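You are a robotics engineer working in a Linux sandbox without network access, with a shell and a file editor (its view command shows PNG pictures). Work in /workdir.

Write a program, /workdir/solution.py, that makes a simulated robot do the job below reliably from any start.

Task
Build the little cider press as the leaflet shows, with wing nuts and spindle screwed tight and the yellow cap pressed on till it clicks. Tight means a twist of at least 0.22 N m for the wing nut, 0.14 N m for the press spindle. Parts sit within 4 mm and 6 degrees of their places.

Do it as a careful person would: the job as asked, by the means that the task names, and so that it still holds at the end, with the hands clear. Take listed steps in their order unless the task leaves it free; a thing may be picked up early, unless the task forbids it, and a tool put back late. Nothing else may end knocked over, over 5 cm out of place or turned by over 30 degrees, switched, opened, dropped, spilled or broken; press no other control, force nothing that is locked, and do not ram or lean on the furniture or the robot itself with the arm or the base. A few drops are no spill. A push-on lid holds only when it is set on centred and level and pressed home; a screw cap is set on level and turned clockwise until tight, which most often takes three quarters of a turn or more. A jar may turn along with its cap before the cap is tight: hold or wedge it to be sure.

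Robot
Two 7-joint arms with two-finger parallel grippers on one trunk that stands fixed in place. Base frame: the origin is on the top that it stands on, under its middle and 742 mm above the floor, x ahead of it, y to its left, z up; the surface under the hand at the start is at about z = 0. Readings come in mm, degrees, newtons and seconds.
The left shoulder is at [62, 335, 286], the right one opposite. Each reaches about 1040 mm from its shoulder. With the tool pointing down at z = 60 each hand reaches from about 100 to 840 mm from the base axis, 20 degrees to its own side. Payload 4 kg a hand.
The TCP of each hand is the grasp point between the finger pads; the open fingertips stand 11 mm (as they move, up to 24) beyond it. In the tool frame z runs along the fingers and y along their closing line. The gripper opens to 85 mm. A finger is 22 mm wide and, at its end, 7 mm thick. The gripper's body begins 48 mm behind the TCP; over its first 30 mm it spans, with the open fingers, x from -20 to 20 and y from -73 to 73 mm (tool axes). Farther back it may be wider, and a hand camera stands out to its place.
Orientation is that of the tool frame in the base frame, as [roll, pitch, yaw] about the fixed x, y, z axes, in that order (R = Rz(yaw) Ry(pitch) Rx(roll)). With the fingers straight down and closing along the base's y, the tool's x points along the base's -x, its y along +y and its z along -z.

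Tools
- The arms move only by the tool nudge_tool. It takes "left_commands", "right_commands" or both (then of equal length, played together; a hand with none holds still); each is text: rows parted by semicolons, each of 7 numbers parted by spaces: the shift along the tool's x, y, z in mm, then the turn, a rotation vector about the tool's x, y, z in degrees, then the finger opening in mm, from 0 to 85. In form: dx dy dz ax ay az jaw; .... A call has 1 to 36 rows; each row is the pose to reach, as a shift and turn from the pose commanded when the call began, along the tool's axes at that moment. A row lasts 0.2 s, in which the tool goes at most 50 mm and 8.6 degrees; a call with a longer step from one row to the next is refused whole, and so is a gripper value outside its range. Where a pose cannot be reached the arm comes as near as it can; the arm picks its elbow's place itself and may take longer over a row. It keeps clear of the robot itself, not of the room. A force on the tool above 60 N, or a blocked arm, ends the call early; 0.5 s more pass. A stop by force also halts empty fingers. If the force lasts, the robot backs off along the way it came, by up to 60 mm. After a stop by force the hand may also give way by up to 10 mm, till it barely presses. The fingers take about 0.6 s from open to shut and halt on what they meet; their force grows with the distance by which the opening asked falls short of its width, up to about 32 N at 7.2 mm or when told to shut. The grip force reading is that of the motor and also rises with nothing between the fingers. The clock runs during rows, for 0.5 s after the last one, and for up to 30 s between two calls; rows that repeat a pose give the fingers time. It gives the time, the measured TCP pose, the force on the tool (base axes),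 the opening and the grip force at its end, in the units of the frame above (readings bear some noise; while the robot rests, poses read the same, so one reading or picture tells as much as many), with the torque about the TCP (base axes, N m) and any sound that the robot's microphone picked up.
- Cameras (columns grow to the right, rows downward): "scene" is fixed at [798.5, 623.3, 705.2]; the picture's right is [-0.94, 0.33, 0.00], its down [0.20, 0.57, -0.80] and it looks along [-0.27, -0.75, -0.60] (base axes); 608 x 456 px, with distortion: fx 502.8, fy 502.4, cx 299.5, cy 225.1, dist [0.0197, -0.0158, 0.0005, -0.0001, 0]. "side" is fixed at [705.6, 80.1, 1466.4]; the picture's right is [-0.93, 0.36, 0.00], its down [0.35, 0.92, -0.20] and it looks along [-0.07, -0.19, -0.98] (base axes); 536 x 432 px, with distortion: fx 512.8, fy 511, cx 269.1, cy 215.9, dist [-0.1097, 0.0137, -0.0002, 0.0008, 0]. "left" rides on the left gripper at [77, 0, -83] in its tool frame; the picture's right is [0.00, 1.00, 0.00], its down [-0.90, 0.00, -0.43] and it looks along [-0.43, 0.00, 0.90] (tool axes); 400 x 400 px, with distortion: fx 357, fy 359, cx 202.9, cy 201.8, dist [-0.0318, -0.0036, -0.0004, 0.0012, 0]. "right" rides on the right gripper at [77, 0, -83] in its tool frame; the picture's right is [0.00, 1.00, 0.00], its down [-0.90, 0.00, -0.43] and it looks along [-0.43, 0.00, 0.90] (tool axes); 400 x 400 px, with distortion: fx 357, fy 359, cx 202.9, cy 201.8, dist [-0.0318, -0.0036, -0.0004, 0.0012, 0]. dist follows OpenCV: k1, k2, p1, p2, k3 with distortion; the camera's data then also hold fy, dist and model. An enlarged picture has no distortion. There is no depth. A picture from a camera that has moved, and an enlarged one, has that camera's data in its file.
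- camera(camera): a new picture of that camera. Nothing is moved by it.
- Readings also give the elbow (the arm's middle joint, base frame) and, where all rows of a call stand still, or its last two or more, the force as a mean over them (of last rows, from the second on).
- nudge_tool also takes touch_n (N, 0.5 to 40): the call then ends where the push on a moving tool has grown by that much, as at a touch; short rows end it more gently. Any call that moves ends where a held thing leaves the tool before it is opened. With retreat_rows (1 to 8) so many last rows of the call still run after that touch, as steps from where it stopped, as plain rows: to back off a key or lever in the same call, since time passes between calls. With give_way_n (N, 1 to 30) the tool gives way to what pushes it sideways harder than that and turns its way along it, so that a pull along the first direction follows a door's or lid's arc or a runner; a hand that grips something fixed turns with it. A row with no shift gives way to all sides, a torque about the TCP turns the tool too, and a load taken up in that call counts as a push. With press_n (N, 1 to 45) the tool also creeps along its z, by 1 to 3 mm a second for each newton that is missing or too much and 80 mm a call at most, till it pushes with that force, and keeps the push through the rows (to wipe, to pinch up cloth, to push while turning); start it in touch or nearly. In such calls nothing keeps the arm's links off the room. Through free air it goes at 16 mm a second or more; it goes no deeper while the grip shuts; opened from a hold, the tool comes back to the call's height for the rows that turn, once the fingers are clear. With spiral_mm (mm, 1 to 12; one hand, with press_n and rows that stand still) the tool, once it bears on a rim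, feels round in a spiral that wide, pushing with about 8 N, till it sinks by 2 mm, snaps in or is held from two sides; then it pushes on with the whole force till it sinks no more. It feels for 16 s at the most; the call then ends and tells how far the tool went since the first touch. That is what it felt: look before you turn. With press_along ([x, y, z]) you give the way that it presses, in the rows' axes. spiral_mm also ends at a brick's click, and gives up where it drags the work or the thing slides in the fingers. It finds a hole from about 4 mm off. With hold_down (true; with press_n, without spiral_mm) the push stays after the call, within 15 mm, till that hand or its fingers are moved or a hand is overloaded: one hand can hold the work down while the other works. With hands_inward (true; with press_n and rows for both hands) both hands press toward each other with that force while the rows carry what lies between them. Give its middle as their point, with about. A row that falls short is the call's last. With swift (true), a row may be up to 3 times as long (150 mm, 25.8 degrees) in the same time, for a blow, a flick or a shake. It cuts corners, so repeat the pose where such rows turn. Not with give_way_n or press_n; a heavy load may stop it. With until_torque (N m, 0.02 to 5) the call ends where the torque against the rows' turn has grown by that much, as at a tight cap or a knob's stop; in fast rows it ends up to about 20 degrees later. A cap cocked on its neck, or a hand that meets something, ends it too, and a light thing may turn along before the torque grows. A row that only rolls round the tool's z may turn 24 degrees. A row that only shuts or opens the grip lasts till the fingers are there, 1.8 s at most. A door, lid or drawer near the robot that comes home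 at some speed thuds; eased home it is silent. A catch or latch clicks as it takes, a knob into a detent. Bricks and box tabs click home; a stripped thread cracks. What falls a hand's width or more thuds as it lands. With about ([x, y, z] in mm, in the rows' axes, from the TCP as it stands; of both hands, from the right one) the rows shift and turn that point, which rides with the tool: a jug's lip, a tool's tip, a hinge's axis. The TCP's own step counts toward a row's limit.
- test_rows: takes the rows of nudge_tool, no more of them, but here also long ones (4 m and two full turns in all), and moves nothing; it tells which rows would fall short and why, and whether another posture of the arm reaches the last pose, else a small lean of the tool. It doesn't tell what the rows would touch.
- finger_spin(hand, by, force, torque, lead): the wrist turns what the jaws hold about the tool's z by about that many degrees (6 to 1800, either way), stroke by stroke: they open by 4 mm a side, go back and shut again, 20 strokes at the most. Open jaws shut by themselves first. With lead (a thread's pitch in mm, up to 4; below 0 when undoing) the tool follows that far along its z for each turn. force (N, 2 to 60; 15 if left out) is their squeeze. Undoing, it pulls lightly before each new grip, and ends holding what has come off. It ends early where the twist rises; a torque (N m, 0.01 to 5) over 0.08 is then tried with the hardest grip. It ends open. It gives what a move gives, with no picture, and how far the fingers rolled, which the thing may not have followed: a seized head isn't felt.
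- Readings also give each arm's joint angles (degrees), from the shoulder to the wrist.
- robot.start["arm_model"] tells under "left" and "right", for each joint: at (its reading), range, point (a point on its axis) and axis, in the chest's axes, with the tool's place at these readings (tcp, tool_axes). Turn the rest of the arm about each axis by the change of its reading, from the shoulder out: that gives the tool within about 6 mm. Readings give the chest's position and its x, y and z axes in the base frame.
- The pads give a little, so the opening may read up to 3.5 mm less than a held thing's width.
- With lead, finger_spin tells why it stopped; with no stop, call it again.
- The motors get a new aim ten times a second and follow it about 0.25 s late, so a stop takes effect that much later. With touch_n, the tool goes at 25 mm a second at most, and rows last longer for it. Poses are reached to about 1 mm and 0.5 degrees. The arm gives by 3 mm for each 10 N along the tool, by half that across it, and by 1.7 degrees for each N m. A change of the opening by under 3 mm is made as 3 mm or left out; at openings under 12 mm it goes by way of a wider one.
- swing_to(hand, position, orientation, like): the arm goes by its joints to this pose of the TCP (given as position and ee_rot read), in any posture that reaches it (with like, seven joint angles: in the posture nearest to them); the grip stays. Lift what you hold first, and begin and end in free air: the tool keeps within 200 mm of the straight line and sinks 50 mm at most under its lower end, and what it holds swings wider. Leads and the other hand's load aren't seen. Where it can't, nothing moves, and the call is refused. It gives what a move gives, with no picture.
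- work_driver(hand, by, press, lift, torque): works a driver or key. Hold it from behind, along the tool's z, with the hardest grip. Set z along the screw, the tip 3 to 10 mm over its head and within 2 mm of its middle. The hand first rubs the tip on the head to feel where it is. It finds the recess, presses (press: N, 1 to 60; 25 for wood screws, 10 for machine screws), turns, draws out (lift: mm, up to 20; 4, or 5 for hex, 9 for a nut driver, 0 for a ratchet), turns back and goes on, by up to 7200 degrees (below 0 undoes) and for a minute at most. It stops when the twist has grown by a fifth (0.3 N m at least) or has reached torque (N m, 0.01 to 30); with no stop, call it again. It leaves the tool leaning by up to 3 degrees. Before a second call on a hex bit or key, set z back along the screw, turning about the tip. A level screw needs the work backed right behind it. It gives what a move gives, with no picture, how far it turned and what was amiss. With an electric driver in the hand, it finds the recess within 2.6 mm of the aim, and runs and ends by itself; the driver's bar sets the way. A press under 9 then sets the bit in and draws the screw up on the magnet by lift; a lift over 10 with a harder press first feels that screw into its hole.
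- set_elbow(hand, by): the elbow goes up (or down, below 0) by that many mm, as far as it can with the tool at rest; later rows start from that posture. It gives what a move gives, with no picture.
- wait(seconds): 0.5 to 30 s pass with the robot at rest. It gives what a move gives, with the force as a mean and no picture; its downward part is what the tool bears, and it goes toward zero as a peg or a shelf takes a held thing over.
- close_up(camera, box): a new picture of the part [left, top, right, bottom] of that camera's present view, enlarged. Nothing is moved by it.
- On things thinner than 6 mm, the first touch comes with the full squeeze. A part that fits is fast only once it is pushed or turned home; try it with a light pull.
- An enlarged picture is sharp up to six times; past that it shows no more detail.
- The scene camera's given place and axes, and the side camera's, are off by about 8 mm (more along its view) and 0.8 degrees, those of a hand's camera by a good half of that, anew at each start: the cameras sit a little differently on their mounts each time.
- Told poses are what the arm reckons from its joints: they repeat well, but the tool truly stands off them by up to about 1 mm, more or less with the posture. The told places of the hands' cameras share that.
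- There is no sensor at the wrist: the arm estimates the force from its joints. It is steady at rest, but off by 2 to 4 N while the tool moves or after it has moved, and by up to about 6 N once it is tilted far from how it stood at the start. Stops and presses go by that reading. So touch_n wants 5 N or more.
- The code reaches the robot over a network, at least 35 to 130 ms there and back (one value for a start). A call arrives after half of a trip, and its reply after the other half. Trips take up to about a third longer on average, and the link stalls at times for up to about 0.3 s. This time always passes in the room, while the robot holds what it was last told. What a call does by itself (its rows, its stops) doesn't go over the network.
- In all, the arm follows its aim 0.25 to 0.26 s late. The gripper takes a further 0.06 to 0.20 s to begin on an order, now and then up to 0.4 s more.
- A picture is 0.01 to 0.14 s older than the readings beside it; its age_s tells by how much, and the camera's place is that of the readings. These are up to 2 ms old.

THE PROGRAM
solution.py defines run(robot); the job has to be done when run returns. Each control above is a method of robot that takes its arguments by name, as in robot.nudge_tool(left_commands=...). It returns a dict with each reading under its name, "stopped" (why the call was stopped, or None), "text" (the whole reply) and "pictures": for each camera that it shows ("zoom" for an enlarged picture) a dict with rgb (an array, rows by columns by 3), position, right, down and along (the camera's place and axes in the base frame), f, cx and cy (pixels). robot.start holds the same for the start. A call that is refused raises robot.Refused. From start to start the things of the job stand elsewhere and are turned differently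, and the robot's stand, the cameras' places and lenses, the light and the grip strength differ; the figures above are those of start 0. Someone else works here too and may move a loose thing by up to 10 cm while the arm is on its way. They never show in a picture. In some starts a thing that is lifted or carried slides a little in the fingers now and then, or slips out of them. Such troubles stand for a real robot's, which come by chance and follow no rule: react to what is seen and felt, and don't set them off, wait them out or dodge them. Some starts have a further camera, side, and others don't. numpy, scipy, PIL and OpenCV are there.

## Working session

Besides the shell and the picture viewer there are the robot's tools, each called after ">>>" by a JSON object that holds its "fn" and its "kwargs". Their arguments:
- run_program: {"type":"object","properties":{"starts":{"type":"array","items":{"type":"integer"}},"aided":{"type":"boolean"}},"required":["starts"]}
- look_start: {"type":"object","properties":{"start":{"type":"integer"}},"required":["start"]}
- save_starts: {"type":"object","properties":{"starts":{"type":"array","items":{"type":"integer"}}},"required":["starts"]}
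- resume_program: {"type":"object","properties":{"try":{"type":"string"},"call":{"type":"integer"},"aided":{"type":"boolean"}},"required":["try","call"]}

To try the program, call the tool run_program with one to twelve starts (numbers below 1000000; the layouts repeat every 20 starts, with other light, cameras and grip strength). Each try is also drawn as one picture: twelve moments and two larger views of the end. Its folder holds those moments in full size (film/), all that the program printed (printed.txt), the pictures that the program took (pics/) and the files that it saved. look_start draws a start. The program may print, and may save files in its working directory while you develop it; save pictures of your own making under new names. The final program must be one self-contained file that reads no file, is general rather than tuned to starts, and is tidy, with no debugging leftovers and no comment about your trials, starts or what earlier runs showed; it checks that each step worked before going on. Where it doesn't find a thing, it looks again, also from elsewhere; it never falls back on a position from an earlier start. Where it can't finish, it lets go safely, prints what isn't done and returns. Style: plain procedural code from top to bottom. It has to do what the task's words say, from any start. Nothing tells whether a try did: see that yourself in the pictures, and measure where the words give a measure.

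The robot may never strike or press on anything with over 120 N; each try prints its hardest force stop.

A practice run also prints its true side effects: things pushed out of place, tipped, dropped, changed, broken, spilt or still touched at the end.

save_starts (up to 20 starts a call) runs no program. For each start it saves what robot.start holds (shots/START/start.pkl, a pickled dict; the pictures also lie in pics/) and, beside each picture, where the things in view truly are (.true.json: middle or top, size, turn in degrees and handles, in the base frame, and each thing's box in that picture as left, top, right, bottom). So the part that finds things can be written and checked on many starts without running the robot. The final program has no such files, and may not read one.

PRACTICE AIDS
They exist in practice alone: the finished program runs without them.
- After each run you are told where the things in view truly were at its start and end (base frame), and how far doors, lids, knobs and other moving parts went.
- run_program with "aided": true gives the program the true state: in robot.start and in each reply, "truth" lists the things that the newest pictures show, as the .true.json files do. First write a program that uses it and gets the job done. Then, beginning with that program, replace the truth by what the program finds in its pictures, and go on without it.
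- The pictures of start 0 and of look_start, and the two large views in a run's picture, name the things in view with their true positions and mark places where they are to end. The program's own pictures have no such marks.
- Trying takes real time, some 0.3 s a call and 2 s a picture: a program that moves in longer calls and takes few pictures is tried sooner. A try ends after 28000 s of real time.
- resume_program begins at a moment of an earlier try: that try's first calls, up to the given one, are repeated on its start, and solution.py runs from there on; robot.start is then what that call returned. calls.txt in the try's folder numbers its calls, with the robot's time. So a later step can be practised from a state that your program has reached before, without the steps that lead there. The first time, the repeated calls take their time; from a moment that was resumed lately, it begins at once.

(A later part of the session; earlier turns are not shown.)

View /workdir/runs/029_start50/film.png

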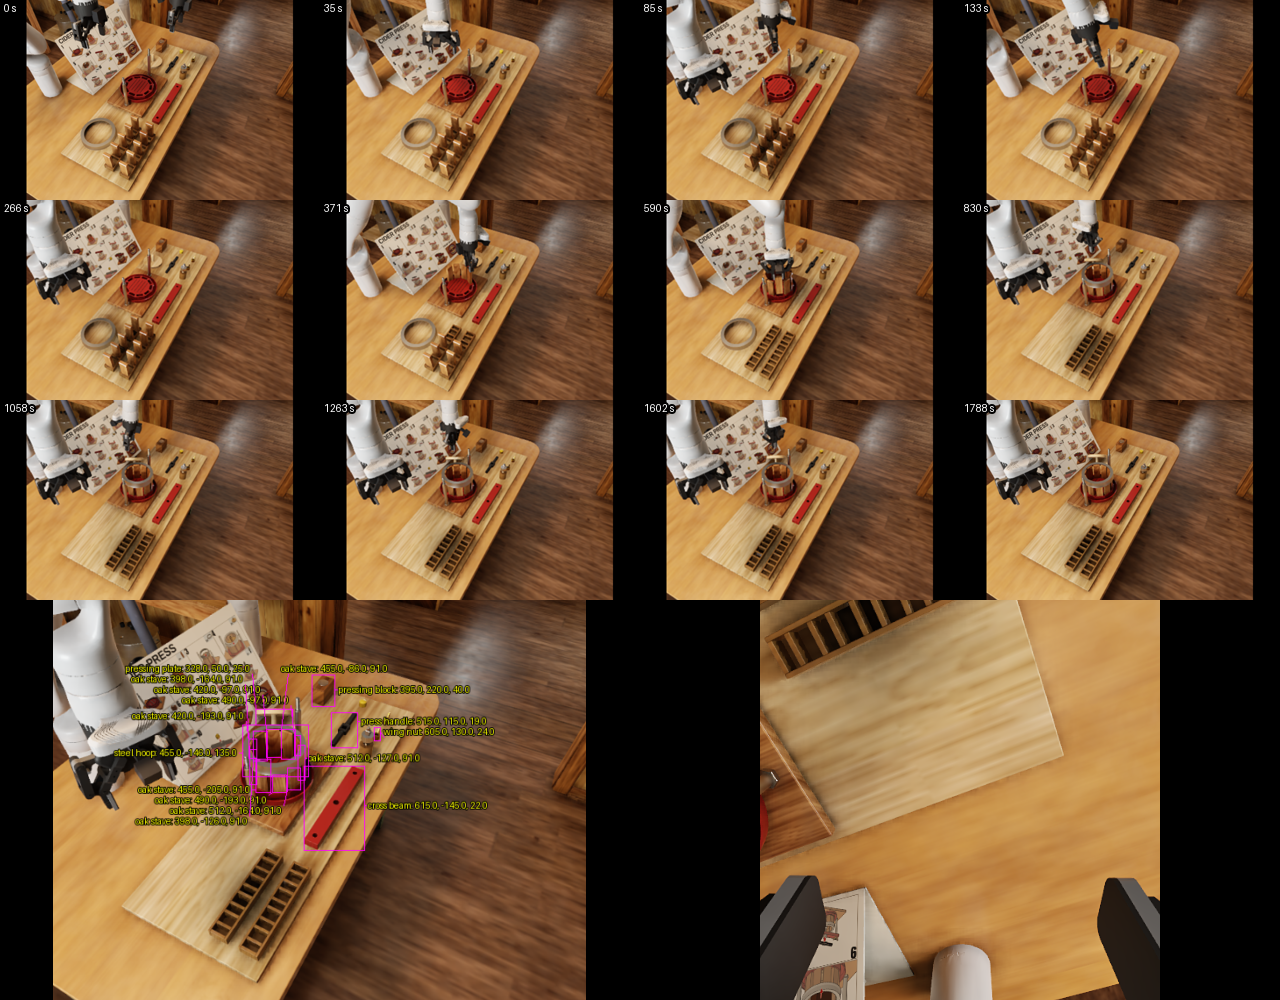

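View /workdir/runs/029_start51/film.png

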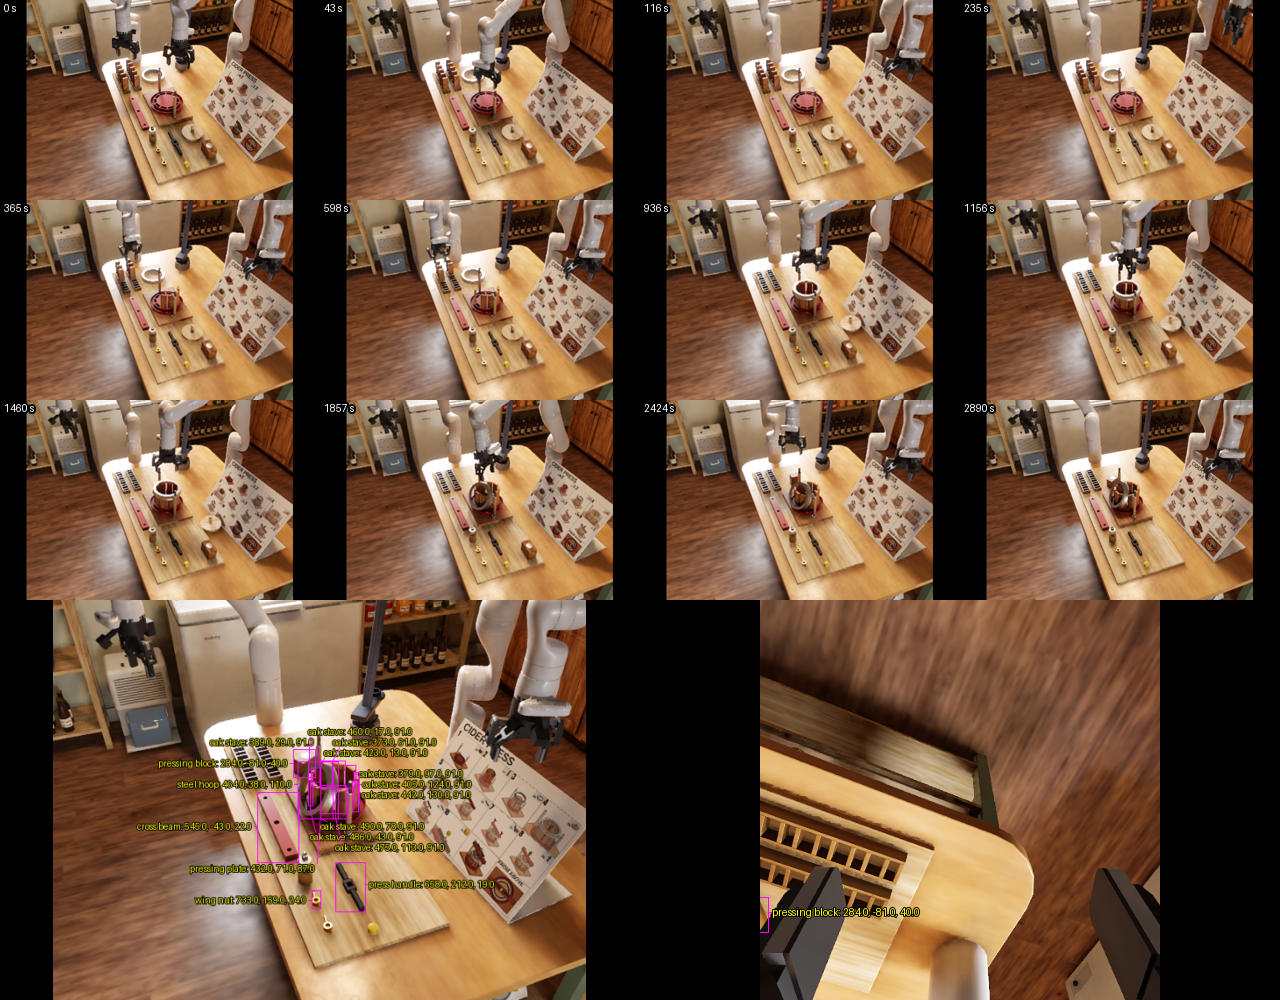

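```bash
cd /workdir; for d in runs/02[4-9]_*; do grep -B1 "slipped out" $d/log.txt | grep -v "##" | grep -v '^--' | sed "s|^|$(basename $d) |" | cut -c1-150; grep "slipped out" $d/log.txt | cut -c1-70; done; echo; for d in runs/02[4-9]_*; do grep -c "^.\{12\}let_go" $d/log.txt; done | paste -sd+ | bc
```

```text
024_start18  538  933.5   send travel<insert right 21 [610.2 124.7  90.9  77.2 -16.  179.9] e [ 130.2 -167.1  125.9   11.7    0.1  -41.5] F [-1.8 -0.9
 538  933.5 ## Trying again: the nut slipped out of the fingers.
024_start9  198  344.2   send lift<fetch right 2 [ 626.3 -391.9  161.6  -90.3    0.1  180. ] e [ 0.2  0.8  0.  -0.  -0.1  0.3] F [ 0.8 -0.8  0.3] T [-
024_start9  416  678.1   send travel<insert left 21 [465.2 164.1 111.6 -90.1  -0.1 179.8] e [-194.1   57.2  134.8   -0.2    0.1    0.1] F [1.1 1.9 1. 
 198  344.2 ## Trying again: the stave slipped out of the fingers.
 416  678.1 ## Trying again: the block slipped out of the fingers.
027_start22  418  703.5   send travel<insert left 21 [422.2 206.2 113.4 -89.8   0.3 179.6] e [-188.2   49.3  133.    -0.4   -0.3   -0.1] F [-0.8  0.1 
 418  703.5 ## Trying again: the block slipped out of the fingers.
027_start29  139  272.1   send lift<fetch right 2 [ 558.9 -346.   161.5  -90.3    0.3 -179.9] e [-0.3 -0.3  0.1  0.1 -0.3  0.1] F [ 0.1 -1.   1.2] T [
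027_start29  348  578.6   send lift<fetch right 2 [ 626.1 -530.2  161.6  -90.2   -0.2  179.7] e [ 0.   0.3  0.  -0.3  0.2  0.1] F [-0.7 -0.1  2.5] T [
 139  272.1 ## Trying again: the stave slipped out of the fingers.
 348  578.6 ## Trying again: the stave slipped out of the fingers.
028_start36  142  277.7   send travel<insert left 21 [ 383.9  -96.8  251.  -102.3   -0.2 -179.8] e [-13.3 130.9   0.4   0.    0.3  84.9] F [0.  1.2 1.
028_start36  399  862.6   send lift<fetch right 2 [ 411.3 -192.9  162.4   44.9    0.1  180. ] e [-0.   0.3 -0.8  0.  -0.1  0.2] F [-1.8 -1.3 -2.3] T [
 142  277.7 ## Trying again: the stave slipped out of the fingers.
 399  862.6 ## Trying again: the stave slipped out of the fingers.
028_start38  220  378.6   send lift<fetch right 2 [ 558.5 -437.2  162.4  -90.2   -0.2 -179.9] e [-0.4  0.5 -0.8  0.1  0.2  0.3] F [ 1.7 -0.3  0. ] T [
 220  378.6 ## Trying again: the stave slipped out of the fingers.
028_start39  276  468.3   send lift<fetch right 2 [ 627.4 -484.3  161.7  -90.     0.   180. ] e [ 0.  -0.4 -0.1  0.   0.  -0.2] F [-0.4 -1.  -0.8] T [
 276  468.3 ## Trying again: the stave slipped out of the fingers.
029_start47  180  335.1   send travel<insert right 21 [ 575.2 -333.7  171.9  -85.1   -0.1 -179.9] e [231.1  25.4 101.7   0.1   0.1  25.7] F [-1.4 -1. 
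 180  335.1 ## Trying again: the stave slipped out of the fingers.
029_start49  166  317.1   send travel<insert right 21 [ 470.4 -121.5  266.3  -59.7   -0.1 -179.8] e [ 2.6 -1.1 10.5  0.2  0.1  0.2] F [-0.9  0.1 -1.2]
029_start49  390  765.6   send travel<insert right 21 [ 613.3 -399.1  172.7  -46.6   -0.1  179.9] e [-36.4 159.6  31.2  -0.2   0.   90.4] F [-1.3 -2.5
 166  317.1 ## Trying again: the stave slipped out of the fingers.
 390  765.6 ## Trying again: the stave slipped out of the fingers.
029_start53  242  413.6   send travel<insert right 21 [ 345.5 -258.1  161.5   43.9    0.   180. ] e [-16.8 306.7  72.9   0.    0.  -65.6] F [1.4 0.9 0
029_start53  534  947.9   send travel<insert left 21 [ 554.2  278.7  111.7   44.7   -0.1 -179.8] e [187.6 -48.  166.3   0.2   0.1   0.3] F [ 0.5 -1.7 
029_start53  789 1406.9   send travel<insert left 21 [783.3 209.9  70.1  44.7  -8.  179.8] e [ 242.2 -159.9  155.1    5.     0.1  -36.7] F [-0.2 -1.6 
 242  413.6 ## Trying again: the stave slipped out of the fingers.
 534  947.9 ## Trying again: the block slipped out of the fingers.
 789 1406.9 ## Trying again: the nut slipped out of the fingers.
bash: bc: command not found
```

```bash
cd /workdir; for d in runs/02[4-9]_*; do grep "pin_down" $d/log.txt | grep -v None | sed "s|^|$(basename $d|sed s/_start/_/) |" | sed 's/, array.*)) v.*best/ best/; s/ raw.*//' | awk '{$3="";$4="";print}' | cut -c1-80; done | grep -v "^029_47 [2-7]" | grep -v "^029_50 [4-7][0-9][0-9]   plate" | paste - - | column -t -s$'\t'; grep -h "pin_down" runs/02[4-9]_*/log.txt | grep None | sed 's/.*pin_down //; s/None.*best//; s/raw.*//' | awk '$2>0.3' | sort | paste -sd' '
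```

```text
cap  0.31  cap  0.31  cap  0.32  cap  0.33  cap  0.33  plate  0.33  plate  0.39  stave  0.31  stave  0.37  stave  0.42 bash: column: command not found
```

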